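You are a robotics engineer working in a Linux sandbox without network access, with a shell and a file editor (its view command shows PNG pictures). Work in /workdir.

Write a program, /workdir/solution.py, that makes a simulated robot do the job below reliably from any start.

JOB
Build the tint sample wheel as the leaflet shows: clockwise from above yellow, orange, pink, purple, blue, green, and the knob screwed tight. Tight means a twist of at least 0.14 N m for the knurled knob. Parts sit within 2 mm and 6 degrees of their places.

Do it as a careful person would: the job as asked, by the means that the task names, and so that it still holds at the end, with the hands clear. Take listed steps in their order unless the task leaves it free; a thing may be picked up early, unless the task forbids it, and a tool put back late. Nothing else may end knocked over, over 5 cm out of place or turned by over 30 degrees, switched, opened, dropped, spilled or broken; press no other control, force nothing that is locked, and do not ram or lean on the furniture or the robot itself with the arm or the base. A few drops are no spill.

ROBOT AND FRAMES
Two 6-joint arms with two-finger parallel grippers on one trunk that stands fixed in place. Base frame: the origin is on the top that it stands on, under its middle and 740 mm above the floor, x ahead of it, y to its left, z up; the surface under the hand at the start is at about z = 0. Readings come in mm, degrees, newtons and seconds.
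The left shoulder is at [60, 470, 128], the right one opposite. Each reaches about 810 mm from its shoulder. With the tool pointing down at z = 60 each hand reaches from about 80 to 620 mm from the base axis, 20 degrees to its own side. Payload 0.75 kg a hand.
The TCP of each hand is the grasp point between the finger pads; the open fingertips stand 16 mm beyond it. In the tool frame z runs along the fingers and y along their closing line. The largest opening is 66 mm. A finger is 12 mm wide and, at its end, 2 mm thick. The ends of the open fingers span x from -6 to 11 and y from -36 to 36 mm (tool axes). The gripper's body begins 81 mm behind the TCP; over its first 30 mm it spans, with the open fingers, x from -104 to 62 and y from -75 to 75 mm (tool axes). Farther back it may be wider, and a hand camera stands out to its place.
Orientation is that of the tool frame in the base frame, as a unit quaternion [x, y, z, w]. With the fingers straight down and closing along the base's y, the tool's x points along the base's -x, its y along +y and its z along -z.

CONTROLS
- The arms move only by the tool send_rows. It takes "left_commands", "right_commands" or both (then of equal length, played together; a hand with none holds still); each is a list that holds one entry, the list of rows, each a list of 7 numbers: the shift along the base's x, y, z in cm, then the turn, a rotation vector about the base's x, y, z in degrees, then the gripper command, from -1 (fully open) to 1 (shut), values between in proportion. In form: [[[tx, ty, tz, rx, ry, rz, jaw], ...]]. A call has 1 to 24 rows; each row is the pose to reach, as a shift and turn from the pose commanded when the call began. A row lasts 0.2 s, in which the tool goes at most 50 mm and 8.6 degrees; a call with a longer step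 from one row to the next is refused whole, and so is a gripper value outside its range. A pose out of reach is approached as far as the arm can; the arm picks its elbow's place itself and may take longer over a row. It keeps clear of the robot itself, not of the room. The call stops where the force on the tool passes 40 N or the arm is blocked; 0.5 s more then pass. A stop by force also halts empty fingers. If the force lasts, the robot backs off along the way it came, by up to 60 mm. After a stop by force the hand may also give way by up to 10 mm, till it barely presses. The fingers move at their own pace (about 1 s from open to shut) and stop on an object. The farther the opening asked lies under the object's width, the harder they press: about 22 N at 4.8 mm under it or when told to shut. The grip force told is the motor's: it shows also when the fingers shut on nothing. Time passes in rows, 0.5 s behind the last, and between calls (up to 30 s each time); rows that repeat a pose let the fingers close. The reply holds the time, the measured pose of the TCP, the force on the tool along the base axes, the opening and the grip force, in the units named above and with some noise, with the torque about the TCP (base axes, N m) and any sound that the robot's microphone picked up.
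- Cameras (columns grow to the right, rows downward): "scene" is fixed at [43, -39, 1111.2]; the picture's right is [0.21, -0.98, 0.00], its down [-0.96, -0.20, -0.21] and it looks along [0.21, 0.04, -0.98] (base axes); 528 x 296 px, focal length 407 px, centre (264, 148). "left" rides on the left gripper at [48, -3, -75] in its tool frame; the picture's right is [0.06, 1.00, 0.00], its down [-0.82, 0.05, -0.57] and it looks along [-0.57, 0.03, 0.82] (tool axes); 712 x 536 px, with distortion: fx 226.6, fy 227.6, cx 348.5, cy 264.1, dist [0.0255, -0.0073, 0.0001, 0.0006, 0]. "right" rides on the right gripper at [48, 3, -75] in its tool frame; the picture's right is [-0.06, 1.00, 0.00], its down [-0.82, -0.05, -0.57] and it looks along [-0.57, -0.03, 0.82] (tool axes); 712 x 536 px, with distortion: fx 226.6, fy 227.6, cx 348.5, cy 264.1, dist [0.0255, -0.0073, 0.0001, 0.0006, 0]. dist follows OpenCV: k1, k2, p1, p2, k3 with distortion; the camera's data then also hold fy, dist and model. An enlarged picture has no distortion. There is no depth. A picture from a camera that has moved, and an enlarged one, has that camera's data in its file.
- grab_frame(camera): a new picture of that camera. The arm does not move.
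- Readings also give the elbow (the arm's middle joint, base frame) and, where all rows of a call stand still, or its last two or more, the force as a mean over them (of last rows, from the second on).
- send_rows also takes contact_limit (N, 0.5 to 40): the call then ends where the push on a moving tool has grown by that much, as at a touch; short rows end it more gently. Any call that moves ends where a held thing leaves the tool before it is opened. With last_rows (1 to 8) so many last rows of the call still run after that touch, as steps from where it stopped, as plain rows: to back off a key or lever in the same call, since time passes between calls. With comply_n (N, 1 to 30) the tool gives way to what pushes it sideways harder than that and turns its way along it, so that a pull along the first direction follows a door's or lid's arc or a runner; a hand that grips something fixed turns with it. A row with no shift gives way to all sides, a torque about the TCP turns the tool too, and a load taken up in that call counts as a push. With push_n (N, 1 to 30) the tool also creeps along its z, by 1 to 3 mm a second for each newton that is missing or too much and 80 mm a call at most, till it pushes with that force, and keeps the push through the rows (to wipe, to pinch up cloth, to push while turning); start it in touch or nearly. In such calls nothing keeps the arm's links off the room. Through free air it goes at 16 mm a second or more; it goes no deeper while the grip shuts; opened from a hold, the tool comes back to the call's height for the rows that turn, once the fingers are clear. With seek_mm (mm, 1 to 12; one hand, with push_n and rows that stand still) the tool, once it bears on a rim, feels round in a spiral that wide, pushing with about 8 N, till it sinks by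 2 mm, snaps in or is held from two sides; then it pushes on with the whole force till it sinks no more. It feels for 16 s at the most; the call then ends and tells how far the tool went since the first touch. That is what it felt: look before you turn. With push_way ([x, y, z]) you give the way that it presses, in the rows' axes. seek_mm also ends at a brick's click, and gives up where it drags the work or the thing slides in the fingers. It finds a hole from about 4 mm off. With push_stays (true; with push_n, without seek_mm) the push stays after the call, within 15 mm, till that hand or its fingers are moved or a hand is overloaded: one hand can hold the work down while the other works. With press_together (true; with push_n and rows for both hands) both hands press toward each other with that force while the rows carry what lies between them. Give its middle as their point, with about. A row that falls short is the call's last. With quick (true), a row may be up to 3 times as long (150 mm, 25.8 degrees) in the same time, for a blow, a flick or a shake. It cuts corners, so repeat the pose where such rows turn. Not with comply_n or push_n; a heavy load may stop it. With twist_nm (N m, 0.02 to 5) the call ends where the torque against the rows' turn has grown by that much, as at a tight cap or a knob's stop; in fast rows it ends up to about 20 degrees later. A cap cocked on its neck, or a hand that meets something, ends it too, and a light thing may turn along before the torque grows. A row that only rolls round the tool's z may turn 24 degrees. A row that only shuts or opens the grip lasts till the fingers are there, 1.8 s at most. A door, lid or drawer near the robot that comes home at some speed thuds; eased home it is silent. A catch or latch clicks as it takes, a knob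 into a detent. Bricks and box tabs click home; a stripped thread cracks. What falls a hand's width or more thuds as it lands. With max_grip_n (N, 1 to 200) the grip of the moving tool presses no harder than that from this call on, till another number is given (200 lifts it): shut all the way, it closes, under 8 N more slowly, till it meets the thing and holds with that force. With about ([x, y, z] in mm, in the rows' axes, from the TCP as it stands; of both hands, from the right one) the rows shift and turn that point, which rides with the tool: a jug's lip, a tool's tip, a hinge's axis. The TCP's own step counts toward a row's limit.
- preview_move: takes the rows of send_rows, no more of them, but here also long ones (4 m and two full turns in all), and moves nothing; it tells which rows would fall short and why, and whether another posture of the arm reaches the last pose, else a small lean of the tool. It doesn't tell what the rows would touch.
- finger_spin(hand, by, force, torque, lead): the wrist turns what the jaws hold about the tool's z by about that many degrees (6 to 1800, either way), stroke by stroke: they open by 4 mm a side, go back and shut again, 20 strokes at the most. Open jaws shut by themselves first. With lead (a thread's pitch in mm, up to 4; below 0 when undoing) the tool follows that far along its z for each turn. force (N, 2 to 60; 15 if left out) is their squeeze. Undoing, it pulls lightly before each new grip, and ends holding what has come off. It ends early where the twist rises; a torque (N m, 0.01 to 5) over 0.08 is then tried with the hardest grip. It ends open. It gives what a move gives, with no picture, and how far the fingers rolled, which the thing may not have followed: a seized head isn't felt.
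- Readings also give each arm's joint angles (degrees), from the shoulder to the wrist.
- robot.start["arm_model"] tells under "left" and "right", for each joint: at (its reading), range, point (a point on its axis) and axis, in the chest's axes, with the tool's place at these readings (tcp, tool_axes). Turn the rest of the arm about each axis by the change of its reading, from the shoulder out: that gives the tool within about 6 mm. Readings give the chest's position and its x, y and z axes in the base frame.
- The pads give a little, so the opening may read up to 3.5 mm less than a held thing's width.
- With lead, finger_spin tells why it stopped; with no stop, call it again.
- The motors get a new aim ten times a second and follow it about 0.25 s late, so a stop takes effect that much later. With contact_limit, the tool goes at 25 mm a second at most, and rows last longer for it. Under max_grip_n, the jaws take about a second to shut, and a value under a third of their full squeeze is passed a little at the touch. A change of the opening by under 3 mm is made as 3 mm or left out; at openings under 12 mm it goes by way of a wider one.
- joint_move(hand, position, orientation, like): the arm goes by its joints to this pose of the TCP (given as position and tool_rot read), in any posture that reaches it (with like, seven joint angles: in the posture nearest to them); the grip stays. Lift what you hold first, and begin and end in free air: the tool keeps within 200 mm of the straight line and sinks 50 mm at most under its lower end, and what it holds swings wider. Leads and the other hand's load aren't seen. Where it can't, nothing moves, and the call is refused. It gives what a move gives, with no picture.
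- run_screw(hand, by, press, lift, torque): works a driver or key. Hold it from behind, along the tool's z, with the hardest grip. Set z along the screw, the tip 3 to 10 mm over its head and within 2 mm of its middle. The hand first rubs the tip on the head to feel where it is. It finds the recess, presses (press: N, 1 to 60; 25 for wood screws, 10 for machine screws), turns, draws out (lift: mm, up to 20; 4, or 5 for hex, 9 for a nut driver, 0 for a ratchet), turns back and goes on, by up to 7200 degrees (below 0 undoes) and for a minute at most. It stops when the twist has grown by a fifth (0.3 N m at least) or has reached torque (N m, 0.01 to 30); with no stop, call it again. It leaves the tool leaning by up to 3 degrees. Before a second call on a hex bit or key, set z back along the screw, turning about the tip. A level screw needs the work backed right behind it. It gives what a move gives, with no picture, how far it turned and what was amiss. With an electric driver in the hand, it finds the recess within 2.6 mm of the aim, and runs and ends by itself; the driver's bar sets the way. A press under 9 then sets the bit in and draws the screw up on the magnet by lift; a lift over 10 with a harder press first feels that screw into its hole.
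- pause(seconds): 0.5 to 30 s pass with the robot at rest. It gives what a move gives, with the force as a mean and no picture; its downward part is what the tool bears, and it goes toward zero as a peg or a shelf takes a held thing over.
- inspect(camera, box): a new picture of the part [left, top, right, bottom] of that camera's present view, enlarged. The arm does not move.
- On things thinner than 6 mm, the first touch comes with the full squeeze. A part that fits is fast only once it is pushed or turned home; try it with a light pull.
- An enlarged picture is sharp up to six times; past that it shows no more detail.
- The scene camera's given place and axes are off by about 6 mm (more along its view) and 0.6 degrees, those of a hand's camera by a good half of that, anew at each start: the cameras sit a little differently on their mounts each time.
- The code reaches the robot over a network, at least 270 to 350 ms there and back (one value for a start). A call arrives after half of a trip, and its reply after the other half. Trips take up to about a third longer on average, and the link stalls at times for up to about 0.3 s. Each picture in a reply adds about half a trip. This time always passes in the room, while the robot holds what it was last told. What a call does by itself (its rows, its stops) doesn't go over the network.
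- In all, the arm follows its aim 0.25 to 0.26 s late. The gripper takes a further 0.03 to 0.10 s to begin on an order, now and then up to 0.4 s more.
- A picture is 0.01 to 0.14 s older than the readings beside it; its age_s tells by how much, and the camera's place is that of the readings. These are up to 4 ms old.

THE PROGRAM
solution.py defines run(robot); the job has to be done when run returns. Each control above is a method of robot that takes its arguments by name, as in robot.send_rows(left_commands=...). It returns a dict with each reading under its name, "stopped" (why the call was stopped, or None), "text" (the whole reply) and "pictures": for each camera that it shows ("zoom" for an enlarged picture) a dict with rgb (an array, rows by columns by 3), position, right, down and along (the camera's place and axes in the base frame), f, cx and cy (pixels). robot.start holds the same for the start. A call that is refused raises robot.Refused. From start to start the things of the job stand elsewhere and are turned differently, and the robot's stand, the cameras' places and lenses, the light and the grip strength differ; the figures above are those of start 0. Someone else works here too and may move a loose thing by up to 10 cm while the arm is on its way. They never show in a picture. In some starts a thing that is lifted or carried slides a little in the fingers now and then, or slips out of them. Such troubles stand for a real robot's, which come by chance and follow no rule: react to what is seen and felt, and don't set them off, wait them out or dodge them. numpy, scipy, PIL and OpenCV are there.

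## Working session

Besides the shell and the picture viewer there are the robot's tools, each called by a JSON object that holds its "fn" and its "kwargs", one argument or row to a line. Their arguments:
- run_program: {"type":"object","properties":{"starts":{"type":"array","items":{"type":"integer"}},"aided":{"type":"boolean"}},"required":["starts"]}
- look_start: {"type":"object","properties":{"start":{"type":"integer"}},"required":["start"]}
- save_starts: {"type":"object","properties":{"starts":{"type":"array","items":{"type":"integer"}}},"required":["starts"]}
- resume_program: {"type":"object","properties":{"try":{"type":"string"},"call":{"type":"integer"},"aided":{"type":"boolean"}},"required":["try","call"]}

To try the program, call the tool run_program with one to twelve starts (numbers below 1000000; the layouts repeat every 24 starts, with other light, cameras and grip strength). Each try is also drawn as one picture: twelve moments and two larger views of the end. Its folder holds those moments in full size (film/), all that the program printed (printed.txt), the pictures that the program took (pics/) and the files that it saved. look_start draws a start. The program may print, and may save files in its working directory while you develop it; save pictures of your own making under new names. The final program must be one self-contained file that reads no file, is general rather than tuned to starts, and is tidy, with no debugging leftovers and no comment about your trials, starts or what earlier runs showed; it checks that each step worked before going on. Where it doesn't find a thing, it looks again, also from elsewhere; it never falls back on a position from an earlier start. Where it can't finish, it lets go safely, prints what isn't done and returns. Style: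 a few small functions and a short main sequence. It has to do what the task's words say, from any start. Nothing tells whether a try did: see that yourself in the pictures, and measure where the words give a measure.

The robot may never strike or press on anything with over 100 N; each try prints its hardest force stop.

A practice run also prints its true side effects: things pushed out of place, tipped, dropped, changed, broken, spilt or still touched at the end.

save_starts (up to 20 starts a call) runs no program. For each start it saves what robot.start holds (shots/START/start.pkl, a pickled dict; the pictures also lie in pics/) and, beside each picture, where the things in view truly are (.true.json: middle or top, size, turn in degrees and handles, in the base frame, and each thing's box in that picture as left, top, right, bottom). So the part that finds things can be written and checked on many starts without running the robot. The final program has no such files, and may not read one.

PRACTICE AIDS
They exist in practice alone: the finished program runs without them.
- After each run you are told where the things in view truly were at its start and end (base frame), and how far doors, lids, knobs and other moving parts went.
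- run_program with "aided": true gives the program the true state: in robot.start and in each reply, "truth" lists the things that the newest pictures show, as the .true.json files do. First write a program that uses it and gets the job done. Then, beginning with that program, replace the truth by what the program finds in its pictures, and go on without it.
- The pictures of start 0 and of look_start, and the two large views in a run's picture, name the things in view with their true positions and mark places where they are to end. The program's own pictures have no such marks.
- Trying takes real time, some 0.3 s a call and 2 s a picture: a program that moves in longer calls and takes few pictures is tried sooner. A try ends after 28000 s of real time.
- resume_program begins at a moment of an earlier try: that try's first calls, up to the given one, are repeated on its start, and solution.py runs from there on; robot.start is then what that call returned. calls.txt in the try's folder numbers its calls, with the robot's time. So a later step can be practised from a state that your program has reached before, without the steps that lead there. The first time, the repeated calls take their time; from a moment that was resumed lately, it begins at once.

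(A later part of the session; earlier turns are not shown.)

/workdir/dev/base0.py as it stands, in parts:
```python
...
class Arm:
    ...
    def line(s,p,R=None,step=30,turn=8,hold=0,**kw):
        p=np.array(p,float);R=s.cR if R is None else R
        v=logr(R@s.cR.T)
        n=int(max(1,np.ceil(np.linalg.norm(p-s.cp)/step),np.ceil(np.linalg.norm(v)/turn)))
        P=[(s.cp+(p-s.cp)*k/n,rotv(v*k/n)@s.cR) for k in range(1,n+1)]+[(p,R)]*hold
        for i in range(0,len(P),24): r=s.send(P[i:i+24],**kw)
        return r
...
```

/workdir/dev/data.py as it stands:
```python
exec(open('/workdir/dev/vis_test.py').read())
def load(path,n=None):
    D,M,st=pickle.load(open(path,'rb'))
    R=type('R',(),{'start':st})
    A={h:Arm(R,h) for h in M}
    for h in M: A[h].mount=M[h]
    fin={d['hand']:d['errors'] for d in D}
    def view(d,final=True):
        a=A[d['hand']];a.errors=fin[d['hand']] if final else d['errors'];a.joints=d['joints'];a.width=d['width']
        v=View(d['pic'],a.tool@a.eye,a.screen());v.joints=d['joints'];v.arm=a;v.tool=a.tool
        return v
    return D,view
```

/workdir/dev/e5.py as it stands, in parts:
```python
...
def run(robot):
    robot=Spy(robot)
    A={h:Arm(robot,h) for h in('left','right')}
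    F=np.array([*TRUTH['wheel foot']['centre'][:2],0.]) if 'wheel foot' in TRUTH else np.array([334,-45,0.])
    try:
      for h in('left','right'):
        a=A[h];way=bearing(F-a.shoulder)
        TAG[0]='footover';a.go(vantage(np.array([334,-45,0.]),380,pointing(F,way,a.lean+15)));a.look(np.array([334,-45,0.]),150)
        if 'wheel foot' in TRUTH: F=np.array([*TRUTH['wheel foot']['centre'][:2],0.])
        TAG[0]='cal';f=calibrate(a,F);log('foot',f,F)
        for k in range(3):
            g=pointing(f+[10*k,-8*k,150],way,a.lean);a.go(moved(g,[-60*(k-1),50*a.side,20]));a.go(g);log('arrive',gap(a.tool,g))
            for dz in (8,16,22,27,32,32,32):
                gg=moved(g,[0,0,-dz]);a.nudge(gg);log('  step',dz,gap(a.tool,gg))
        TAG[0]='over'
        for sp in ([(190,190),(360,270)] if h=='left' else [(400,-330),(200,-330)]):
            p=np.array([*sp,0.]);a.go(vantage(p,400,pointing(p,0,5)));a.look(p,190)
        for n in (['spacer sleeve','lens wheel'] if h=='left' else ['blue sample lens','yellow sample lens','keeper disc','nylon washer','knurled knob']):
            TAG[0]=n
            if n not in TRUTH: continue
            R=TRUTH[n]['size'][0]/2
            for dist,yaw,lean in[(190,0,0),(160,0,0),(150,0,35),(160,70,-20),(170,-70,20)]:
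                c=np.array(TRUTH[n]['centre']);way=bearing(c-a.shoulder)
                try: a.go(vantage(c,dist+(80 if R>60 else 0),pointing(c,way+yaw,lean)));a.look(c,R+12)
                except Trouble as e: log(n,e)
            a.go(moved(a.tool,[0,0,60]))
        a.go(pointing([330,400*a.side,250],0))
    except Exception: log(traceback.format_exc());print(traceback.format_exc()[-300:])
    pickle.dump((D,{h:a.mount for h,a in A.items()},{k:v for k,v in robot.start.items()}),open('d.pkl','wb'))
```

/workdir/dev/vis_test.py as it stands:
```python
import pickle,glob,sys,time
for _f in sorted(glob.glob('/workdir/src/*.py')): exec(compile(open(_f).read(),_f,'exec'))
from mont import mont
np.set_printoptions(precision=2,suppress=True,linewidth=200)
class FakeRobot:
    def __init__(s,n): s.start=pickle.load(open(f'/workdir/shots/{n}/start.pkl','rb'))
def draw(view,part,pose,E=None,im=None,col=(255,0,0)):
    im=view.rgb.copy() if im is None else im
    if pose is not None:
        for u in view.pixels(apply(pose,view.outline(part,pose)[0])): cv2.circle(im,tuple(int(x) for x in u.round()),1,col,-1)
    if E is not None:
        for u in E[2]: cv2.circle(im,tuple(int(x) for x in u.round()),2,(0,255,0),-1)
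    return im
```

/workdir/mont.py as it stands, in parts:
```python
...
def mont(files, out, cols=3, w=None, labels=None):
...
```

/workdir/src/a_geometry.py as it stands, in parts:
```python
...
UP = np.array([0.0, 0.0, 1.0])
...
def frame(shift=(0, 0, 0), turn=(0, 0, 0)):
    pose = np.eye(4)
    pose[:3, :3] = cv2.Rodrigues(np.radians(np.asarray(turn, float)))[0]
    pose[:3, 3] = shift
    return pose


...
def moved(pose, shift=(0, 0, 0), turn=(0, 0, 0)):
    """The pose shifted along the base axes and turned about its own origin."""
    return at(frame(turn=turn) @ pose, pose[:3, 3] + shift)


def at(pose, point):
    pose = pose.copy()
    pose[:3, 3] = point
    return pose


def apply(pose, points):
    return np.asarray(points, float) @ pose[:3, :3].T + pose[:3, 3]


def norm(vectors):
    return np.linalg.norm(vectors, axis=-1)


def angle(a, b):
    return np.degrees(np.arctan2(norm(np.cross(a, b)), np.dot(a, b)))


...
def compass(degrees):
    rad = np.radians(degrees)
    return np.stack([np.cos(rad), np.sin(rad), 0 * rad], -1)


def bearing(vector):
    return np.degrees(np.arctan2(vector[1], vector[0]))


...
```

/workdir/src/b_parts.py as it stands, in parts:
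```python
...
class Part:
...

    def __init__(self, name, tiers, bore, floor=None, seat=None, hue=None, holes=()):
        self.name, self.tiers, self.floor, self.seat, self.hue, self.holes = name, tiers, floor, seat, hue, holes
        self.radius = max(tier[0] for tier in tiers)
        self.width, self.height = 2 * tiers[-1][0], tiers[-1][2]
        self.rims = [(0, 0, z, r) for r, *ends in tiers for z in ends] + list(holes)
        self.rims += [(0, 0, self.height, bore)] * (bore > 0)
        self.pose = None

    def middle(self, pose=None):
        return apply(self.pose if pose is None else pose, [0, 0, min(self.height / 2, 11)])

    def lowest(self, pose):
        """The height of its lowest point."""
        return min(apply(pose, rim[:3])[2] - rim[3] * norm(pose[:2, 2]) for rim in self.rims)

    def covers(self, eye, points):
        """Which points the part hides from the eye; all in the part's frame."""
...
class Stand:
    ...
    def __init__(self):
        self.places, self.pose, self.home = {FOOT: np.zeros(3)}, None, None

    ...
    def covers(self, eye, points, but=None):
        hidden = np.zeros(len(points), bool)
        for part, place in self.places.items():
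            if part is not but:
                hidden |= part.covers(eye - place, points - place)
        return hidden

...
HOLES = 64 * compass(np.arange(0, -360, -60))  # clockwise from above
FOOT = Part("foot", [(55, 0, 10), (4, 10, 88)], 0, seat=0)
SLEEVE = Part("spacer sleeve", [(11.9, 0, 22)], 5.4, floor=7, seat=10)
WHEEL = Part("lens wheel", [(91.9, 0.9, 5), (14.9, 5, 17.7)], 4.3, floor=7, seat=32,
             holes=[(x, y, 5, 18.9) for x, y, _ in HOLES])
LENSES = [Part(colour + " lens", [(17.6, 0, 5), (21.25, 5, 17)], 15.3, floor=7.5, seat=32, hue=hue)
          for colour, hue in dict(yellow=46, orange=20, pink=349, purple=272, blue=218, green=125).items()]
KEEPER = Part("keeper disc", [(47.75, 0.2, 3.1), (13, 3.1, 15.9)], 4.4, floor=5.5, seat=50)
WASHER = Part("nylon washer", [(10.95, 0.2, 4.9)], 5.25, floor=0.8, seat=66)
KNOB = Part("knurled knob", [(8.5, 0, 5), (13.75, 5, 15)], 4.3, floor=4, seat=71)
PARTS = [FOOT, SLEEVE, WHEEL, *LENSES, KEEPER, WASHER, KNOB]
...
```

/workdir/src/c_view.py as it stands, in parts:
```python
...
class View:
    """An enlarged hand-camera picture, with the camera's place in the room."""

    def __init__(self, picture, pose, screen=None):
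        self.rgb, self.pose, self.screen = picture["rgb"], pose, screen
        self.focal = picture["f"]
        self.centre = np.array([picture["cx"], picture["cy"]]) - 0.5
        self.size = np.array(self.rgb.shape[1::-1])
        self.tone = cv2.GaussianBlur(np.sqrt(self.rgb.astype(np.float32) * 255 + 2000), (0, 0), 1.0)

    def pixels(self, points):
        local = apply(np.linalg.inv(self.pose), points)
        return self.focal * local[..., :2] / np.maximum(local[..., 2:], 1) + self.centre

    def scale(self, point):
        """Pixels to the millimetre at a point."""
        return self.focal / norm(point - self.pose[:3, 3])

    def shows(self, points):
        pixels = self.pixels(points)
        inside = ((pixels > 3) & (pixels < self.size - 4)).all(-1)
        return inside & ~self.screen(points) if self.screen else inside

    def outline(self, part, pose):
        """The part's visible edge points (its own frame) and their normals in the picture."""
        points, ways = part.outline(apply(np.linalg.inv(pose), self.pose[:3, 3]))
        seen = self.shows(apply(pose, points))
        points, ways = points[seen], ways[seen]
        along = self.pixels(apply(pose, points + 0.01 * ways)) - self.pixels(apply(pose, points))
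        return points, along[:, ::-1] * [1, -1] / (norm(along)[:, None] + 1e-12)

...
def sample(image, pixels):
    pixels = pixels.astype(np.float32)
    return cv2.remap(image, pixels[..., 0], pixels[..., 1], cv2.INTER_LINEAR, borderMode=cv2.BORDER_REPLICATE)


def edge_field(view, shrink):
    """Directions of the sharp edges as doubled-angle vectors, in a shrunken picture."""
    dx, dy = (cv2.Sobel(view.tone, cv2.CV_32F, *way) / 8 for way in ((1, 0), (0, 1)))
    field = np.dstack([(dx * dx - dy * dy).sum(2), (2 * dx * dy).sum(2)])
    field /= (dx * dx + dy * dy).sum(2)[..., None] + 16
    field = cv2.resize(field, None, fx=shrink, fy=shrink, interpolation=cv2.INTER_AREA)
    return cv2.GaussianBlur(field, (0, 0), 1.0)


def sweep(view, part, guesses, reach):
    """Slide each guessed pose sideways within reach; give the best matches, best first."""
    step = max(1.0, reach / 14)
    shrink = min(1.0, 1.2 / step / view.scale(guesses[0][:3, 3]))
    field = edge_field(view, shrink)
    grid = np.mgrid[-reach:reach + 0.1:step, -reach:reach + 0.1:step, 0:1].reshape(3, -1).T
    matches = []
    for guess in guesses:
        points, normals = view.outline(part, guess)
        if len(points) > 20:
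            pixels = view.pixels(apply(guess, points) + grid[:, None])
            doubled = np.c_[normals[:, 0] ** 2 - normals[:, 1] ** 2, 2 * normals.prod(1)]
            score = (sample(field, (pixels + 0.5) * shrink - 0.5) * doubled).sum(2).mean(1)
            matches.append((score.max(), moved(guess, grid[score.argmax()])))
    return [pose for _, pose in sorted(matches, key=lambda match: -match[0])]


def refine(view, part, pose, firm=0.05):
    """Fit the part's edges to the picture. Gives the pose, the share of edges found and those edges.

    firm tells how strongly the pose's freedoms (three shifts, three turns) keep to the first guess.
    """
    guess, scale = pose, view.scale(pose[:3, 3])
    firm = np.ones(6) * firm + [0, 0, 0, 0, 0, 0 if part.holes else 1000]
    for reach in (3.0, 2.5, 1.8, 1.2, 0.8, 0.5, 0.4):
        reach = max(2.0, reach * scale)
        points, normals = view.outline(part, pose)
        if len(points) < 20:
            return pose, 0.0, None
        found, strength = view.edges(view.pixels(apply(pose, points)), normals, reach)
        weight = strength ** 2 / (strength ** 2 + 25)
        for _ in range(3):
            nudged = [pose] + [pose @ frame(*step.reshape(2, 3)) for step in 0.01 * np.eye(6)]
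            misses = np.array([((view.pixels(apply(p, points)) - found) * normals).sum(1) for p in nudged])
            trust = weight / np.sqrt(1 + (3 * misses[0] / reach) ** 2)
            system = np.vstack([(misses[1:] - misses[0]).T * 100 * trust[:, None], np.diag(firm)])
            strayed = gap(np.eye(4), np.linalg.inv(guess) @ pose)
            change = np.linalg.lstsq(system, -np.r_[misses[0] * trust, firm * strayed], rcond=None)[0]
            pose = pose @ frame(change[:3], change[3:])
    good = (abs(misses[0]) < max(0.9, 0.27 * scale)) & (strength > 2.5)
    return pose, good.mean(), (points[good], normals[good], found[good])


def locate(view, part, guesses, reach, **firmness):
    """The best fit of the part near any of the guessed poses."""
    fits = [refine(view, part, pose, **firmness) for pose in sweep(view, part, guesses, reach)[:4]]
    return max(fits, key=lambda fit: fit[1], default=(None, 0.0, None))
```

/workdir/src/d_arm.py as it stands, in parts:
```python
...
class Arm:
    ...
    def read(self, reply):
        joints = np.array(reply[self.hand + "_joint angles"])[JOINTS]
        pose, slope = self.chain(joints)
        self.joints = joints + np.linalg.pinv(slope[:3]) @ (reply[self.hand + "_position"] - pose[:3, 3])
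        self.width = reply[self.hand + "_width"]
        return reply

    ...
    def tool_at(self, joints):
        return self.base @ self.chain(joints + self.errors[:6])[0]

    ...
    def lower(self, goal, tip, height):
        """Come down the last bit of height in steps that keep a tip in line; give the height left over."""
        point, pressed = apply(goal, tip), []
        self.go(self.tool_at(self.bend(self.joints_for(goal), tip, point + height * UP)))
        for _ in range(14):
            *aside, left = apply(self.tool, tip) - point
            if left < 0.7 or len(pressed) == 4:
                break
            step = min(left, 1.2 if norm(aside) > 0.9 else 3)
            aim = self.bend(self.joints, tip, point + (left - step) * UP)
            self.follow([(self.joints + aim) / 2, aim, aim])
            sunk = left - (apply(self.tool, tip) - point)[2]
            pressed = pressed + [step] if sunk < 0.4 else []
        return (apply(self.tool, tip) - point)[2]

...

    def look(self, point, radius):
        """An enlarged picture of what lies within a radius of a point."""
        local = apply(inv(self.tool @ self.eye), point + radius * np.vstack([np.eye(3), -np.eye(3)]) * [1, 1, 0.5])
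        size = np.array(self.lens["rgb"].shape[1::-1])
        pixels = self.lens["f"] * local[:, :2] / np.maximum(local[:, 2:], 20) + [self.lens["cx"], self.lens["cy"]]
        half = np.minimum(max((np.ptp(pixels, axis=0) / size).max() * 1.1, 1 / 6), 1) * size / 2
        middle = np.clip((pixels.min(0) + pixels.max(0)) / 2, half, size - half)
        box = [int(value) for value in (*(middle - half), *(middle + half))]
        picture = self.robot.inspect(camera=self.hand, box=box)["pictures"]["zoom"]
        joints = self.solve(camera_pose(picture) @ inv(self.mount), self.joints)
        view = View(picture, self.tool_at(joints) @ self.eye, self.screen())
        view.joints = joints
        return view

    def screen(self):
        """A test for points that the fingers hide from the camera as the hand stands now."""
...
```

```bash
cd /workdir && python3 - <<'E'
p='src/d_arm.py';s=open(p).read()
s=s.replace("step = min(left, 1.2 if norm(aside) > 0.9 else 3)","step = min(left, 1.5 if pressed or norm(aside) > 0.9 else 3)")
s=s.replace('''    def look(self, point, radius):
        """An enlarged picture of what lies within a radius of a point."""''','''    def look(self, point, radius, *hiding):
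        """An enlarged picture of what lies within a radius of a point, behind the things that hide some of it."""''')
s=s.replace("view = View(picture, self.tool_at(joints) @ self.eye, self.screen())","view = View(picture, self.tool_at(joints) @ self.eye, self.screen(), hiding)")
open(p,'w').write(s)
p='src/c_view.py';s=open(p).read()
s=s.replace('''    def __init__(self, picture, pose, screen=None):
        self.rgb, self.pose, self.screen = picture["rgb"], pose, screen''','''    def __init__(self, picture, pose, screen, hiding=()):
        self.rgb, self.pose, self.screen, self.hiding = picture["rgb"], pose, screen, hiding''')
s=s.replace('''        inside = ((pixels > 3) & (pixels < self.size - 4)).all(-1)
        return inside & ~self.screen(points) if self.screen else inside
''','''        seen = ((pixels > 3) & (pixels < self.size - 4)).all(-1)
        for thing in self.hiding:
            eye, local = (apply(inv(thing.pose), each) for each in (self.pose[:3, 3], points.reshape(-1, 3)))
            seen &= ~thing.covers(eye, local).reshape(seen.shape)
        return seen & ~self.screen(points) if self.screen else seen
''').replace("np.linalg.inv(","inv(")
open(p,'w').write(s)
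E
cat > src/g_search.py <<'E'
# ---------------------------------------------------------------- finding the parts

def likeness(part, rgb):
    """How well colours suit a part, from 0 to 1."""
    hue, saturation, value = np.moveaxis(cv2.cvtColor(np.float32(rgb) / 255, cv2.COLOR_RGB2HSV), -1, 0)
    if part.hue is not None:
        return np.exp(-(((hue - part.hue + 180) % 360 - 180) / 18) ** 2) * np.clip(saturation / 0.5, 0, 1) ** 2
    return np.exp(-(saturation / 0.25) ** 2 - ((value - part.shade) / 0.35) ** 2)


def candidates(view, part):
    """Places in an overview with a closed contour of the part's size and colour, and their scores."""
    step = max(1.0, part.radius / 25)
    grid = np.moveaxis(np.mgrid[20:620:step, -600:600:step, 20:21], 0, -1)[:, :, 0]
    seen, pixels = view.shows(grid), view.pixels(grid)
    dy, dx = (cv2.Sobel(sample(view.tone, pixels), cv2.CV_32F, *way) / 8 for way in ((1, 0), (0, 1)))
    size, rims = int(1.25 * part.radius / step) + 1, []
    for x, y, _ in compass(np.arange(0, 360, 22.5)):
        across, along = norm(dx * x + dy * y), norm(dy * x - dx * y)
        edge = np.where(seen, np.maximum(across - along, 0) / (across + 6), 0.2).astype(np.float32)
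        ends = np.rint(size + np.outer([0.8, 1.2], [y, x]) * part.radius / step).astype(int)
        rims.append(cv2.dilate(edge, cv2.line(np.zeros((2 * size + 1,) * 2, np.uint8), *ends.tolist(), 1)))
    colour = cv2.blur(likeness(part, sample(view.rgb, pixels)) * seen, (int(1.3 * size),) * 2)
    score = np.sort(rims, axis=0)[1:10].mean(0) * colour * seen
    peaks = (score == cv2.dilate(score, np.ones((2 * size,) * 2))) & (score > 0.02)
    return list(zip(score[peaks], grid[peaks]))
E
python3 - <<'E'
p='/workdir/src/b_parts.py';s=open(p).read()
s=s.replace('''    def __init__(self, name, tiers, bore, floor=None, seat=None, hue=None, holes=()):
        self.name, self.tiers, self.floor, self.seat, self.hue, self.holes = name, tiers, floor, seat, hue, holes
''','''    def __init__(self, name, tiers, bore, floor=None, seat=None, shade=None, hue=None, holes=()):
        self.name, self.tiers, self.floor, self.seat = name, tiers, floor, seat
        self.shade, self.hue, self.holes = shade, hue, holes
''')
s=s.replace("0, seat=0)","0, seat=0, shade=0.35)").replace("seat=10)","seat=10, shade=0.3)").replace("floor=7, seat=32,\n","floor=7, seat=32, shade=1.0,\n").replace("seat=50)","seat=50, shade=0.35)").replace("seat=66)","seat=66, shade=1.0)").replace("seat=71)","seat=71, shade=0.6)")
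open(p,'w').write(s)
E
cat > /tmp/det.py <<'E'
exec(open('/workdir/dev/data.py').read())
def tname(p): return {'foot':'wheel foot'}.get(p.name,p.name.replace(' lens',' sample lens') if p.hue else p.name)
for s in range(4):
    D,view=load(f'runs/013_start{s}/d.pkl')
    T=D[-1]['truth']
    for part in PARTS:
        hand='left' if part in(SLEEVE,WHEEL) else 'right'
        t0=time.time();C=[]
        for d in D:
            if d['hand']==hand and d['tag']==('footover' if part is FOOT else 'over'): C+=candidates(view(d),part)
        if tname(part) not in T or not C: continue
        c=np.array(T[tname(part)]['centre']);C.sort(key=lambda x:-x[0])
        print(s,f'{part.name:14s} {time.time()-t0:.1f}s',' '.join(f"{sc:.2f}"+('*' if norm(p[:2]-c[:2])<25 else f'({p[0]:.0f},{p[1]:.0f})') for sc,p in C[:6]))
E
python3 /tmp/det.py
```

```text
0 foot           0.1s 0.70* 0.04(209,93)
0 spacer sleeve  1.3s 0.29* 0.12(354,-45) 0.10(73,371) 0.09(118,387) 0.07(325,-84) 0.07(98,375)
0 lens wheel     0.1s 0.53* 0.52* 0.10(178,-45) 0.08(553,3)
0 yellow lens    1.3s inf(604,-150) inf(604,-149) inf(604,-148) inf(604,-147) inf(604,-146) inf(604,-145)
0 orange lens    1.2s 0.54* 0.09(557,-209) 0.07(324,-334) 0.07(322,-336) 0.06(566,-210) 0.06(335,-399)
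0 pink lens      1.3s inf(604,-461) inf(604,-460) inf(604,-459) inf(604,-453) inf(604,-452) inf(604,-451)
0 purple lens    1.2s inf(604,-438) inf(604,-422) inf(604,-421) inf(604,-420) inf(604,-419) inf(604,-418)
0 blue lens      1.3s 0.58* 0.53* 0.05(566,-233) 0.05(596,-229)
0 green lens     1.2s 0.58* 0.05(546,-232) 0.04(548,-229)
0 keeper disc    0.3s 0.71* 0.67* 0.34(364,-61) 0.18(116,-449) 0.15(192,-380) 0.10(568,-218)
0 nylon washer   1.2s 0.52* 0.46* 0.21(465,-391) 0.18(468,-389) 0.14(579,-242) 0.13(512,-142)
0 knurled knob   1.2s 0.38* 0.24(347,-87) 0.23(432,-347) 0.22(432,-258) 0.19(563,-220) 0.19*
1 foot           0.1s 0.70*
1 spacer sleeve  1.2s 0.41* 0.30(420,353) 0.27(363,384) 0.26(305,352) 0.25(311,353) 0.22(414,358)
1 lens wheel     0.1s 0.52* 0.44* 0.14(542,106) 0.07(402,3) 0.05(163,-12)
1 yellow lens    1.2s 0.71* 0.70* 0.11(376,-348) 0.10(501,-149) 0.09(379,-349) 0.09(205,-431)
1 orange lens    1.2s 0.40* 0.14(321,-346) 0.14(319,-347) 0.08(376,-348) 0.07(379,-348) 0.07(282,-451)
1 pink lens      1.2s inf(604,-492) inf(604,-485) inf(604,-478) inf(604,-476) inf(604,-475) inf(604,-474)
1 purple lens    1.2s inf(604,-492) inf(604,-490) inf(604,-475) inf(604,-474) inf(604,-473) inf(604,-472)
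1 blue lens      1.2s inf(604,-260) inf(604,-257) inf(604,-256) inf(604,-255) inf(604,-242) inf(604,-241)
1 green lens     1.3s 0.64* 0.04(501,-149)
1 keeper disc    0.3s 0.68* 0.43(293,-50) 0.19(322,-75) 0.17* 0.16(142,-329) 0.12(110,-407)
1 nylon washer   1.2s 0.54(121,-312) 0.48* 0.47* 0.14(433,-431) 0.13(610,-207) 0.09(563,-215)
1 knurled knob   1.2s 0.41* 0.25* 0.23(585,-214) 0.21(381,-348) 0.20(124,-313) 0.20(302,-92)
2 foot           0.1s 0.61*
2 spacer sleeve  1.2s 0.27* 0.14(306,-46) 0.11(309,-83) 0.11(337,-27) 0.10(67,388) 0.10(148,497)
2 lens wheel     0.1s 0.53* 0.51* 0.18(542,84) 0.06(141,-4)
2 yellow lens    0.6s 0.25* 0.08(380,-424) 0.08(409,-442) 0.06(395,-348) 0.06(293,-366) 0.06(390,-381)
2 orange lens    0.6s 0.10(309,-330) 0.09(380,-424) 0.08(409,-442) 0.08(345,-403) 0.07(395,-348) 0.07(308,-254)
2 pink lens      0.6s 0.60*
2 purple lens    0.6s inf(604,-477) inf(604,-473) inf(604,-472) inf(604,-471) inf(604,-469) inf(604,-465)
2 blue lens      0.6s inf(604,-350) inf(604,-336) inf(604,-335) inf(604,-334) inf(604,-333) inf(604,-332)
2 keeper disc    0.1s 0.46* 0.18(333,-69) 0.06(496,-315) 0.06(459,-480) 0.05(322,-485) 0.05(459,-390)
2 nylon washer   0.6s 0.50* 0.34(298,-246) 0.31(298,-323) 0.23(411,-448) 0.08(602,-214) 0.06(314,-87)
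2 knurled knob   0.6s 0.31* 0.21(604,-212) 0.19(393,-253) 0.18(315,-87) 0.17(394,-348) 0.17(301,-243)
3 foot           0.1s 0.61* 0.20(394,-211)
3 spacer sleeve  1.2s 0.39* 0.16(73,389) 0.15(299,3) 0.15(551,33) 0.14(561,12) 0.12(348,-46)
3 lens wheel     0.1s 0.55* 0.48* 0.29(531,87)
3 yellow lens    1.2s 0.65* 0.19* 0.14(506,-166) 0.12(199,-441) 0.10(507,-166) 0.09(373,-359)
3 orange lens    1.2s 0.68* 0.12(280,-346) 0.08(290,-419) 0.07(279,-418) 0.07(514,-143) 0.06(374,-361)
3 pink lens      1.2s 0.58* 0.55* 0.04(197,-442)
3 purple lens    1.1s inf(604,-493) inf(604,-492) inf(604,-491) inf(604,-490) inf(604,-489) inf(604,-479)
3 blue lens      1.2s inf(612,-264) inf(613,-264) inf(614,-264) inf(615,-264) inf(616,-264) inf(617,-264)
3 green lens     1.1s 0.10* 0.08(516,25) 0.04(504,-170) 0.04(507,-166)
3 keeper disc    0.3s 0.49* 0.46(305,-63) 0.39* 0.17(326,-82) 0.08(142,-271) 0.05(461,-396)
3 nylon washer   1.2s 0.59* 0.50* 0.46(123,-269) 0.18(375,-475) 0.17(285,-336) 0.17(378,-477)
3 knurled knob   1.2s 0.27(401,-216) 0.22* 0.22(593,-238) 0.20* 0.19(124,-269) 0.18(305,-97)
numpy/_core/_methods.py:134: RuntimeWarning: overflow encountered in reduce
  ret = umr_sum(arr, axis, dtype, out, keepdims, where=where)
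/workdir/src/g_search.py:24: RuntimeWarning: invalid value encountered in multiply
  score = np.sort(rims, axis=0)[1:10].mean(0) * colour * seen
```

```bash
cd /workdir && python3 - <<'E'
p='src/g_search.py';s=open(p).read()
s=s.replace('''        rims.append(cv2.dilate(edge, cv2.line(np.zeros((2 * size + 1,) * 2, np.uint8), *ends.tolist(), 1)))
''','''        spoke = cv2.line(np.zeros((2 * size + 1,) * 2, np.uint8), *ends.tolist(), 1)
        rims.append(cv2.dilate(edge, spoke, borderType=cv2.BORDER_REPLICATE))
''')
s+='''

def postures(part, spot):
    """The ways in which a part may be resting at a spot."""
    tilts = [(0, 0), (180, 0)] + [(tilt, way) for tilt in (16, 33) for way in range(0, 360, 45)]
    tilts += [(90, way) for way in range(0, 360, 30)] * (part.radius < 25)
    turns = [frame(turn=tilt * compass(way)) for tilt, way in tilts]
    turns = [frame(turn=(0, 0, yaw)) for yaw in range(0, 60, 6)] if part.holes else turns
    on_stand = STAND.pose is not None and norm((spot - STAND.pose[:3, 3])[:2]) < 95
    return [at(turn, (spot - part.middle(turn)) * [1, 1, 0] + (level - part.lowest(turn)) * UP) for turn in turns
            for level in ([0, 9, 18] + [33, 42, 52, 66] * on_stand if turn[2, 2] > 0.99 else [4] + [42] * on_stand)]


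def looks_right(view, part, pose):
    """Whether the face of the part at this pose has the part's colour."""
    face = np.linspace(0.45, 0.9, 6)[:, None, None] * part.width / 2 * compass(np.arange(0, 360, 15)) + part.height * UP
    colours = sample(view.rgb, view.pixels(apply(pose, face)))
    rivals = [likeness(lens, colours).mean() for lens in LENSES if lens is not part]
    return likeness(part, colours).mean() > max(0.1, *rivals)
'''
open(p,'w').write(s)
E
cat > /tmp/ex.py <<'E'
exec(open('/workdir/dev/data.py').read())
def tname(p): return {'foot':'wheel foot'}.get(p.name,p.name.replace(' lens',' sample lens') if p.hue else p.name)
ims=[];lab=[]
for s in range(4):
    D,view=load(f'runs/013_start{s}/d.pkl')
    for part in PARTS:
        for k,d in enumerate([d for d in D if d['tag']==tname(part)][:3]):
            v=view(d);c=np.array(d['truth'][tname(part)]['centre']);t0=time.time()
            pose,sup,E=locate(v,part,postures(part,c),25)
            face = np.linspace(0.45, 0.9, 6)[:, None, None] * part.width / 2 * compass(np.arange(0, 360, 15)) + part.height * UP
            col=sample(v.rgb,v.pixels(apply(pose,face)))
            print(s,k,f'{part.name:14s} {time.time()-t0:.1f}s sup {sup:.2f} mid',part.middle(pose)-c,f'tilt {angle(pose[:3,2],UP):.1f} ({d["truth"][tname(part)]["tilt"]}) low {part.lowest(pose):.1f}',looks_right(v,part,pose),f'{likeness(part,col).mean():.2f}',max(round(float(likeness(l,col).mean()),2) for l in LENSES if l is not part))
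            if sup<.65: ims.append(draw(v,part,pose,E));lab.append(f'{s} {k} {part.name} {sup:.2f}')
if ims: mont(ims[:16],'pics/ex.png',4,450,lab)
E
python3 /tmp/ex.py
```

```text
0 0 spacer sleeve  0.2s sup 1.00 mid [-6.46 -5.19  0.28] tilt 3.9 (0) low -0.5 True 0.63 0.1
0 1 spacer sleeve  0.1s sup 1.00 mid [-6.58 -4.48  0.53] tilt 179.7 (0) low 0.5 True 0.62 0.08
0 2 spacer sleeve  0.2s sup 0.97 mid [-6.28 -4.53 -0.43] tilt 179.2 (0) low -0.6 True 0.45 0.14
0 0 lens wheel     1.0s sup 0.95 mid [-4.61 -7.76 -0.85] tilt 0.2 (0) low 17.9 True 0.70 0.06
0 1 lens wheel     0.9s sup 0.96 mid [-4.5  -7.71 -0.87] tilt 0.1 (0) low 18.0 True 0.60 0.09
0 2 lens wheel     0.9s sup 0.90 mid [-4.44 -7.65 -0.64] tilt 0.1 (0) low 18.3 True 0.60 0.09
0 0 yellow lens    0.2s sup 0.94 mid [ 2.68  2.17 -1.02] tilt 5.4 (0) low 9.9 True 0.84 0.08
0 1 yellow lens    0.2s sup 0.99 mid [ 2.25  1.76 -0.89] tilt 0.7 (0) low 11.4 True 0.86 0.09
0 2 yellow lens    0.2s sup 0.81 mid [ 2.53  1.81 -1.12] tilt 0.4 (0) low 11.3 True 0.77 0.1
0 0 blue lens      0.2s sup 1.00 mid [ 1.88  1.71 -0.6 ] tilt 1.4 (0) low 11.5 True 0.91 0.0
0 1 blue lens      0.2s sup 1.00 mid [ 1.49  1.83 -0.54] tilt 1.9 (0) low 11.4 True 0.88 0.0
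0 2 blue lens      0.2s sup 0.86 mid [ 1.65  1.48 -0.56] tilt 0.1 (0) low 11.9 True 0.91 0.0
0 0 keeper disc    0.2s sup 1.00 mid [  1.91   2.32 -12.7 ] tilt 179.5 (0) low -0.8 True 0.81 0.08
0 1 keeper disc    0.2s sup 0.98 mid [  1.76   2.16 -12.73] tilt 179.3 (0) low -0.8 True 0.80 0.09
0 2 keeper disc    0.2s sup 0.76 mid [ 1.62  1.81 -0.26] tilt 0.2 (0) low 11.9 True 0.88 0.01
0 0 nylon washer   0.1s sup 1.00 mid [ 2.45  2.43 -0.7 ] tilt 1.3 (0) low 18.8 True 0.84 0.01
0 1 nylon washer   0.1s sup 1.00 mid [ 2.3   2.13 -1.03] tilt 4.2 (0) low 17.9 True 0.90 0.01
0 2 nylon washer   0.1s sup 0.91 mid [ 2.02  2.09 -1.28] tilt 0.6 (0) low 18.4 True 0.90 0.0
0 0 knurled knob   0.2s sup 1.00 mid [ 2.7   2.7  -1.84] tilt 1.6 (0) low 10.4 True 0.34 0.0
0 1 knurled knob   0.2s sup 1.00 mid [ 2.5   2.66 -1.67] tilt 0.5 (0) low 10.8 True 0.39 0.0
0 2 knurled knob   0.2s sup 0.98 mid [ 1.97  2.14 -1.16] tilt 0.4 (0) low 11.3 True 0.68 0.01
1 0 spacer sleeve  0.1s sup 1.00 mid [ 5.56  1.2  -0.01] tilt 4.7 (0) low -1.0 True 0.75 0.05
1 1 spacer sleeve  0.1s sup 0.99 mid [ 5.64  0.36 -0.38] tilt 8.7 (0) low -2.1 True 0.64 0.06
1 2 spacer sleeve  0.2s sup 0.96 mid [ 4.73  1.44 -0.64] tilt 179.3 (0) low -0.8 True 0.43 0.09
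1 0 lens wheel     0.9s sup 0.96 mid [ 3.03  4.27 -0.64] tilt 4.1 (4) low 5.9 True 0.76 0.05
1 1 lens wheel     0.9s sup 0.97 mid [ 2.92  4.14 -0.61] tilt 4.1 (4) low 5.9 True 0.79 0.05
1 2 lens wheel     0.9s sup 0.93 mid [ 2.88  4.09 -0.35] tilt 4.4 (4) low 5.7 True 0.82 0.04
1 0 yellow lens    0.2s sup 0.97 mid [ 1.27  1.26 -1.26] tilt 3.8 (0) low 10.1 True 0.97 0.19
1 1 yellow lens    0.2s sup 0.99 mid [ 1.04  1.31 -1.23] tilt 0.5 (0) low 11.1 True 0.97 0.18
1 2 yellow lens    0.2s sup 0.86 mid [ 1.34  1.64 -1.85] tilt 0.5 (0) low 10.5 True 0.95 0.21
1 0 blue lens      0.2s sup 1.00 mid [-0.29  1.02 -0.84] tilt 0.4 (0) low 11.5 True 0.90 0.0
1 1 blue lens      0.2s sup 1.00 mid [-0.06  1.23 -0.97] tilt 1.2 (0) low 11.2 True 0.86 0.0
1 2 blue lens      0.2s sup 0.85 mid [ 0.32  1.66 -1.68] tilt 0.1 (0) low 10.8 True 0.91 0.0
1 0 keeper disc    0.2s sup 0.96 mid [ -0.13  -1.68 -12.5 ] tilt 166.1 (14) low -4.3 True 0.56 0.11
1 1 keeper disc    0.2s sup 0.97 mid [ -0.05  -1.42 -12.63] tilt 166.2 (14) low -4.5 True 0.57 0.12
1 2 keeper disc    0.2s sup 0.74 mid [ 0.16  1.85 -0.77] tilt 13.7 (14) low -0.6 True 0.73 0.03
1 0 nylon washer   0.1s sup 1.00 mid [ 0.85  1.49 -0.1 ] tilt 2.8 (0) low 19.1 True 0.62 0.06
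1 1 nylon washer   0.1s sup 1.00 mid [ 0.83  1.48 -0.56] tilt 2.6 (0) low 18.7 True 0.38 0.06
1 2 nylon washer   0.1s sup 0.91 mid [ 1.36  1.69 -1.33] tilt 0.6 (0) low 18.3 True 0.66 0.06
1 0 knurled knob   0.2s sup 1.00 mid [ 1.75  1.45 -0.22] tilt 3.5 (0) low 11.8 True 0.49 0.02
1 1 knurled knob   0.2s sup 1.00 mid [ 1.53  1.78 -0.09] tilt 1.1 (0) low 12.3 True 0.47 0.02
1 2 knurled knob   0.2s sup 0.96 mid [1.8  1.67 0.44] tilt 0.9 (0) low 12.8 True 0.64 0.08
2 0 spacer sleeve  0.1s sup 1.00 mid [-3.51 -3.47 -0.37] tilt 90.2 (90) low -0.3 True 0.57 0.06
2 1 spacer sleeve  0.1s sup 1.00 mid [-3.46 -3.38 -0.91] tilt 89.7 (90) low -0.9 True 0.67 0.05
2 2 spacer sleeve  0.2s sup 0.96 mid [-3.38 -3.66 -1.32] tilt 90.9 (90) low -1.4 True 0.47 0.14
2 0 lens wheel     0.8s sup 0.94 mid [-3.07 -5.13 -1.04] tilt 0.1 (0) low 17.9 True 0.37 0.13
2 1 lens wheel     0.8s sup 0.94 mid [-3.1  -5.01 -0.73] tilt 0.1 (0) low 18.2 True 0.41 0.14
2 2 lens wheel     0.8s sup 0.89 mid [-3.17 -4.59 -0.34] tilt 0.1 (0) low 18.6 True 0.47 0.14
3 0 spacer sleeve  0.1s sup 0.96 mid [-3.34 -0.5   0.47] tilt 178.8 (0) low 0.2 True 0.77 0.01
3 1 spacer sleeve  0.1s sup 1.00 mid [-3.5  -0.42  0.34] tilt 179.3 (0) low 0.2 True 0.75 0.01
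3 2 spacer sleeve  0.1s sup 1.00 mid [-3.36 -0.55 -0.67] tilt 179.2 (0) low -0.8 True 0.68 0.03
3 0 lens wheel     0.8s sup 0.96 mid [-2.52 -2.63 -0.71] tilt 0.3 (0) low 17.9 True 0.57 0.01
3 1 lens wheel     0.8s sup 0.97 mid [-2.7  -2.64 -0.53] tilt 0.2 (0) low 18.2 True 0.62 0.01
3 2 lens wheel     0.8s sup 0.90 mid [-2.38 -2.69 -0.72] tilt 0.2 (0) low 18.1 True 0.79 0.02
3 0 yellow lens    0.2s sup 1.00 mid [-2.99 -8.12  0.31] tilt 1.9 (0) low 12.2 True 0.88 0.14
3 1 yellow lens    0.2s sup 0.97 mid [-2.58 -8.38 -0.02] tilt 3.8 (0) low 11.3 True 0.92 0.15
3 2 yellow lens    0.2s sup 0.87 mid [-2.   -8.63 -0.63] tilt 0.4 (0) low 11.7 True 0.93 0.19
3 0 blue lens      0.2s sup 0.40 mid [-0.45 -7.45 -1.34] tilt 10.4 (35) low 4.1 True 0.84 0.0
3 1 blue lens      0.2s sup 0.37 mid [-0.63 -7.76 -1.73] tilt 11.2 (35) low 3.5 True 0.84 0.0
3 2 blue lens      0.2s sup 0.81 mid [ 0.82 -7.68 -0.99] tilt 34.6 (35) low -1.0 True 0.92 0.0
3 0 keeper disc    0.2s sup 0.97 mid [ -0.66 -11.43 -11.49] tilt 178.7 (0) low 0.3 True 0.66 0.1
3 1 keeper disc    0.2s sup 0.97 mid [ -0.42 -11.17 -11.41] tilt 179.0 (0) low 0.4 True 0.66 0.1
3 2 keeper disc    0.2s sup 0.92 mid [  0.06 -11.84 -11.47] tilt 179.7 (0) low 0.5 True 0.49 0.11
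3 0 nylon washer   0.1s sup 0.99 mid [ -3.15 -10.61   1.44] tilt 0.7 (0) low 21.1 True 0.80 0.04
3 1 nylon washer   0.1s sup 0.96 mid [ -3.36 -10.4    1.1 ] tilt 0.5 (0) low 20.8 True 0.77 0.05
3 2 nylon washer   0.1s sup 0.89 mid [ -2.71 -11.07   0.62] tilt 0.6 (0) low 20.2 True 0.71 0.07
3 0 knurled knob   0.2s sup 0.70 mid [-5.38  6.33 55.39] tilt 89.8 (90) low 55.6 False 0.02 0.51
3 1 knurled knob   0.2s sup 0.72 mid [-2.8   0.75 17.2 ] tilt 90.9 (90) low 17.3 True 0.44 0.06
3 2 knurled knob   0.2s sup 0.72 mid [-10.91   0.23  10.99] tilt 92.2 (90) low 11.0 True 0.34 0.17
```

```bash
cd /workdir && cat > /tmp/ex2.py <<'E'
exec(open('/workdir/dev/data.py').read())
def tname(p): return {'foot':'wheel foot'}.get(p.name,p.name.replace(' lens',' sample lens') if p.hue else p.name)
ims=[];lab=[]
D,view=load(f'runs/013_start3/d.pkl')
for part in (KNOB,LENSES[4],KEEPER):
    for k,d in enumerate([d for d in D if d['tag']==tname(part)][1:5]):
        v=view(d);c=np.array(d['truth'][tname(part)]['centre'])
        pose,sup,E=locate(v,part,postures(part,c),25)
        ims.append(draw(v,part,pose,None));lab.append(f'{k} {part.name} {sup:.2f}')
mont(ims[:16],'pics/ex.png',4,480,lab)
E
python3 /tmp/ex2.py
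```

```text
(no output)
```

View /workdir/pics/ex.png

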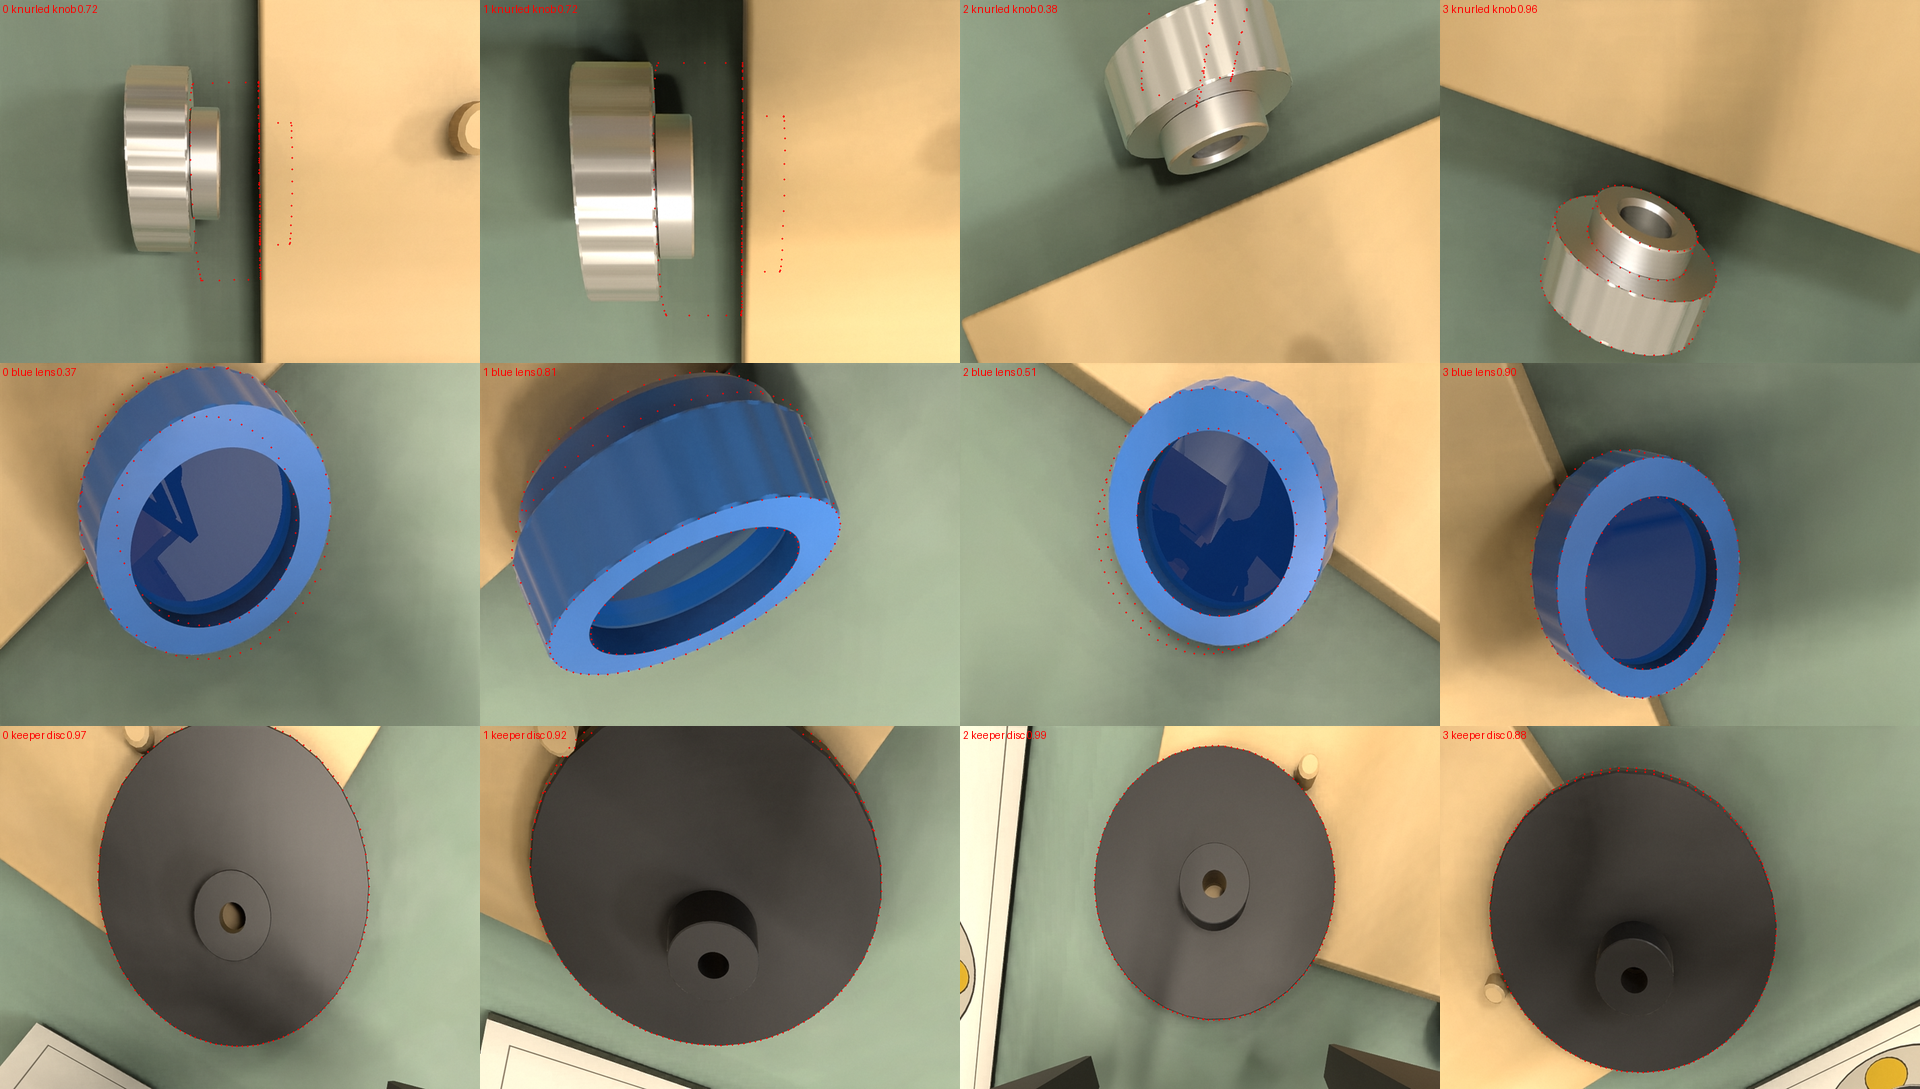

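```bash
cd /workdir && python3 - <<'E'
p='src/b_parts.py';s=open(p).read()
s=s.replace("self.rims += [(0, 0, self.height, bore)] * (bore > 0)","self.rims += [(0, 0, z, bore) for z in (tiers[0][1], self.height) if bore]")
open(p,'w').write(s)
p='src/g_search.py';s=open(p).read()
s=s.replace('''for tilt in (16, 33) for way in range(0, 360, 45)]
    tilts += [(90, way) for way in range(0, 360, 30)] * (part.radius < 25)''','''for tilt in (12, 24, 35) for way in range(0, 360, 30)]
    tilts += [(90, way) for way in range(0, 360, 12)] * (part.radius < 25)''')
s=s.replace("else [4] + [42] * on_stand)]","else [0] + [42] * on_stand)]")
open(p,'w').write(s)
p='src/c_view.py';s=open(p).read()
s=s.replace("sum(2).mean(1)\n","sum((1, 2)) / len(points) ** POW\n")
a=s.index('def locate')
s=s[:a]+'''POW=0.7
TOP=8
def locate(view, part, guesses, reach, fit=lambda pose: True, **firmness):
    """The best fit of the part near any of the guessed poses, of those that pass a test."""
    fits = [refine(view, part, pose, **firmness) for pose in sweep(view, part, guesses, reach)[:TOP]]
    fits = [each for each in fits if each[2] and fit(each[0])]
    return max(fits, key=lambda each: each[1] * len(each[2][0]) ** (1-POW), default=(None, 0.0, None))
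'''
open(p,'w').write(s)
E
cat > /tmp/ex3.py <<'E'
exec(open('/workdir/dev/data.py').read())
def tname(p): return {'foot':'wheel foot'}.get(p.name,p.name.replace(' lens',' sample lens') if p.hue else p.name)
V=[]
for s in range(4):
    D,view=load(f'runs/013_start{s}/d.pkl')
    for part in PARTS:
        if part is WHEEL: continue
        for k,d in enumerate([d for d in D if d['tag']==tname(part)]): V.append((s,k,part,view(d),d['truth'][tname(part)]))
for POW,TOP in((0.7,8),(0.5,8),(0.7,4)):
    bad=0;t0=time.time();sups=[]
    for s,k,part,v,t in V:
        c=np.array(t['centre'])
        pose,sup,E=locate(v,part,postures(part,c),25,lambda p:-5<part.lowest(p)<25 and looks_right(v,part,p))
        if pose is None: print('   none',s,k,part.name);bad+=1;continue
        tilt=angle(pose[:3,2],UP)
        if len(part.tiers)==1: tilt=min(tilt,180-tilt)
        if abs(tilt-t['tilt'])>7 or abs(part.middle(pose)[2]-c[2])>3.5: print(f'   {s} {k} {part.name} sup {sup:.2f} tilt {tilt:.0f}/{t["tilt"]}',part.middle(pose)-c);bad+=1
        else: sups.append(sup)
    print(POW,TOP,bad,len(V),time.time()-t0,np.sort(sups)[:8])
E
python3 /tmp/ex3.py
```

```text
   0 0 spacer sleeve sup 1.00 tilt 7/0 [-6.96 -5.69  0.43]
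   0 3 knurled knob sup 0.89 tilt 9/0 [ 2.27  0.93 -3.6 ]
   1 0 spacer sleeve sup 1.00 tilt 8/0 [5.47 0.35 0.19]
   1 1 spacer sleeve sup 0.99 tilt 8/0 [ 5.59  0.47 -0.43]
   1 3 knurled knob sup 0.88 tilt 9/0 [ 0.96 -0.   -1.46]
   3 0 spacer sleeve sup 0.94 tilt 8/0 [-3.85 -1.61  0.55]
   3 2 keeper disc sup 0.81 tilt 180/0 [  0.06 -11.84 -11.46]
   3 0 knurled knob sup 0.46 tilt 86/90 [-12.27   0.68  21.22]
   3 1 knurled knob sup 0.73 tilt 91/90 [-2.69  0.74 17.73]
   3 2 knurled knob sup 0.70 tilt 92/90 [-10.77   0.23  10.95]
0.7 8 10 95 40.403428077697754 [0.72 0.76 0.8  0.81 0.81 0.81 0.83 0.84]
   0 0 spacer sleeve sup 1.00 tilt 7/0 [-6.96 -5.69  0.43]
   0 3 knurled knob sup 0.89 tilt 9/0 [ 2.27  0.93 -3.6 ]
   1 0 spacer sleeve sup 1.00 tilt 8/0 [5.47 0.35 0.19]
   1 1 spacer sleeve sup 0.99 tilt 8/0 [ 5.59  0.47 -0.43]
   1 3 knurled knob sup 0.88 tilt 9/0 [ 0.96 -0.   -1.46]
   3 0 spacer sleeve sup 0.94 tilt 8/0 [-3.85 -1.61  0.55]
   none 3 0 knurled knob
   3 1 knurled knob sup 0.73 tilt 91/90 [-2.69  0.74 17.73]
   3 2 knurled knob sup 0.70 tilt 92/90 [-10.77   0.23  10.95]
0.5 8 9 95 36.37226486206055 [0.72 0.73 0.76 0.8  0.81 0.81 0.81 0.83]
   0 0 spacer sleeve sup 1.00 tilt 7/0 [-6.96 -5.69  0.43]
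   0 3 knurled knob sup 0.89 tilt 9/0 [ 2.27  0.93 -3.6 ]
   1 0 spacer sleeve sup 1.00 tilt 8/0 [5.47 0.35 0.19]
   1 1 spacer sleeve sup 0.99 tilt 8/0 [ 5.59  0.47 -0.43]
   1 3 knurled knob sup 0.88 tilt 9/0 [ 0.96 -0.   -1.46]
   3 0 spacer sleeve sup 0.94 tilt 8/0 [-3.85 -1.61  0.55]
   3 2 keeper disc sup 0.81 tilt 180/0 [  0.06 -11.84 -11.46]
   none 3 0 knurled knob
   3 1 knurled knob sup 0.73 tilt 91/90 [-2.69  0.74 17.73]
   none 3 2 knurled knob
0.7 4 10 95 30.502596378326416 [0.72 0.76 0.8  0.81 0.81 0.81 0.83 0.84]
```

```bash
cd /workdir && python3 - <<'E'
p='src/c_view.py';s=open(p).read()
a=s.index('def edge_field');b=s.index('def refine')
s=s[:a]+'''def edge_field(view, shrink):
    """How near each pixel of the shrunken picture is to an edge, in one layer for each of eight directions."""
    dx, dy = (cv2.Sobel(view.tone, cv2.CV_32F, *way) / 8 for way in ((1, 0), (0, 1)))
    doubled = np.dstack([(dx * dx - dy * dy).sum(2), (2 * dx * dy).sum(2)])
    doubled /= (dx * dx + dy * dy).sum(2)[..., None] + 16
    field = np.maximum(doubled @ np.float32(compass(np.arange(0, 360, 45))[:, :2].T), 0) ** 2
    field = cv2.resize(field, None, fx=shrink, fy=shrink, interpolation=cv2.INTER_AREA)
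    return np.sqrt(cv2.GaussianBlur(field, (0, 0), 0.8))


def sweep(view, part, guesses, reach):
    """Slide each guessed pose sideways within reach; give the best matches, best first."""
    step = max(1.0, reach / 16)
    shrink = min(1.0, 1.2 / step / view.scale(guesses[0][:3, 3]))
    field = np.pad(edge_field(view, shrink), ((1, 1), (1, 1), (0, 0)))
    grid = np.mgrid[-reach:reach + 0.1:step, -reach:reach + 0.1:step, 0:1].reshape(3, -1).T
    matches = []
    for guess in guesses:
        points, normals = (each[::2] for each in view.outline(part, guess))
        if len(points) > 10:
            pixels = (view.pixels(apply(guess, points) + grid[:, None]) + 0.5) * shrink + 1
            column, row = np.clip(pixels, 0, np.array(field.shape[1::-1]) - 1).astype(int).T
            layer = np.rint(bearing(normals.T) / 22.5).astype(int) % 8
            score = field[row, column, layer[:, None]].sum(0) / len(points) ** POW
            matches.append((score.max(), moved(guess, grid[score.argmax()])))
    return [pose for _, pose in sorted(matches, key=lambda match: -match[0])]


'''+s[b:]
open(p,'w').write(s)
E
python3 /tmp/ex3.py
```

```text
Traceback (most recent call last):
  File "/tmp/ex3.py", line 13, in <module>
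    pose,sup,E=locate(v,part,postures(part,c),25,lambda p:-5<part.lowest(p)<25 and looks_right(v,part,p))
               ~~~~~~^^^^^^^^^^^^^^^^^^^^^^^^^^^^^^^^^^^^^^^^^^^^^^^^^^^^^^^^^^^^^^^^^^^^^^^^^^^^^^^^^^^^
  File "/workdir/src/c_view.py", line 115, in locate
    fits = [refine(view, part, pose, **firmness) for pose in sweep(view, part, guesses, reach)[:TOP]]
                                                             ~~~~~^^^^^^^^^^^^^^^^^^^^^^^^^^^^
  File "/workdir/src/c_view.py", line 71, in sweep
    field = np.pad(edge_field(view, shrink), ((1, 1), (1, 1), (0, 0)))
                   ~~~~~~~~~~^^^^^^^^^^^^^^
  File "/workdir/src/c_view.py", line 63, in edge_field
    field = cv2.resize(field, None, fx=shrink, fy=shrink, interpolation=cv2.INTER_AREA)
cv2.error: OpenCV(4.12.0) /io/opencv/modules/imgproc/src/resize.cpp:4045: error: (-215:Assertion failed) func != 0 && cn <= 4 in function 'resize'
```

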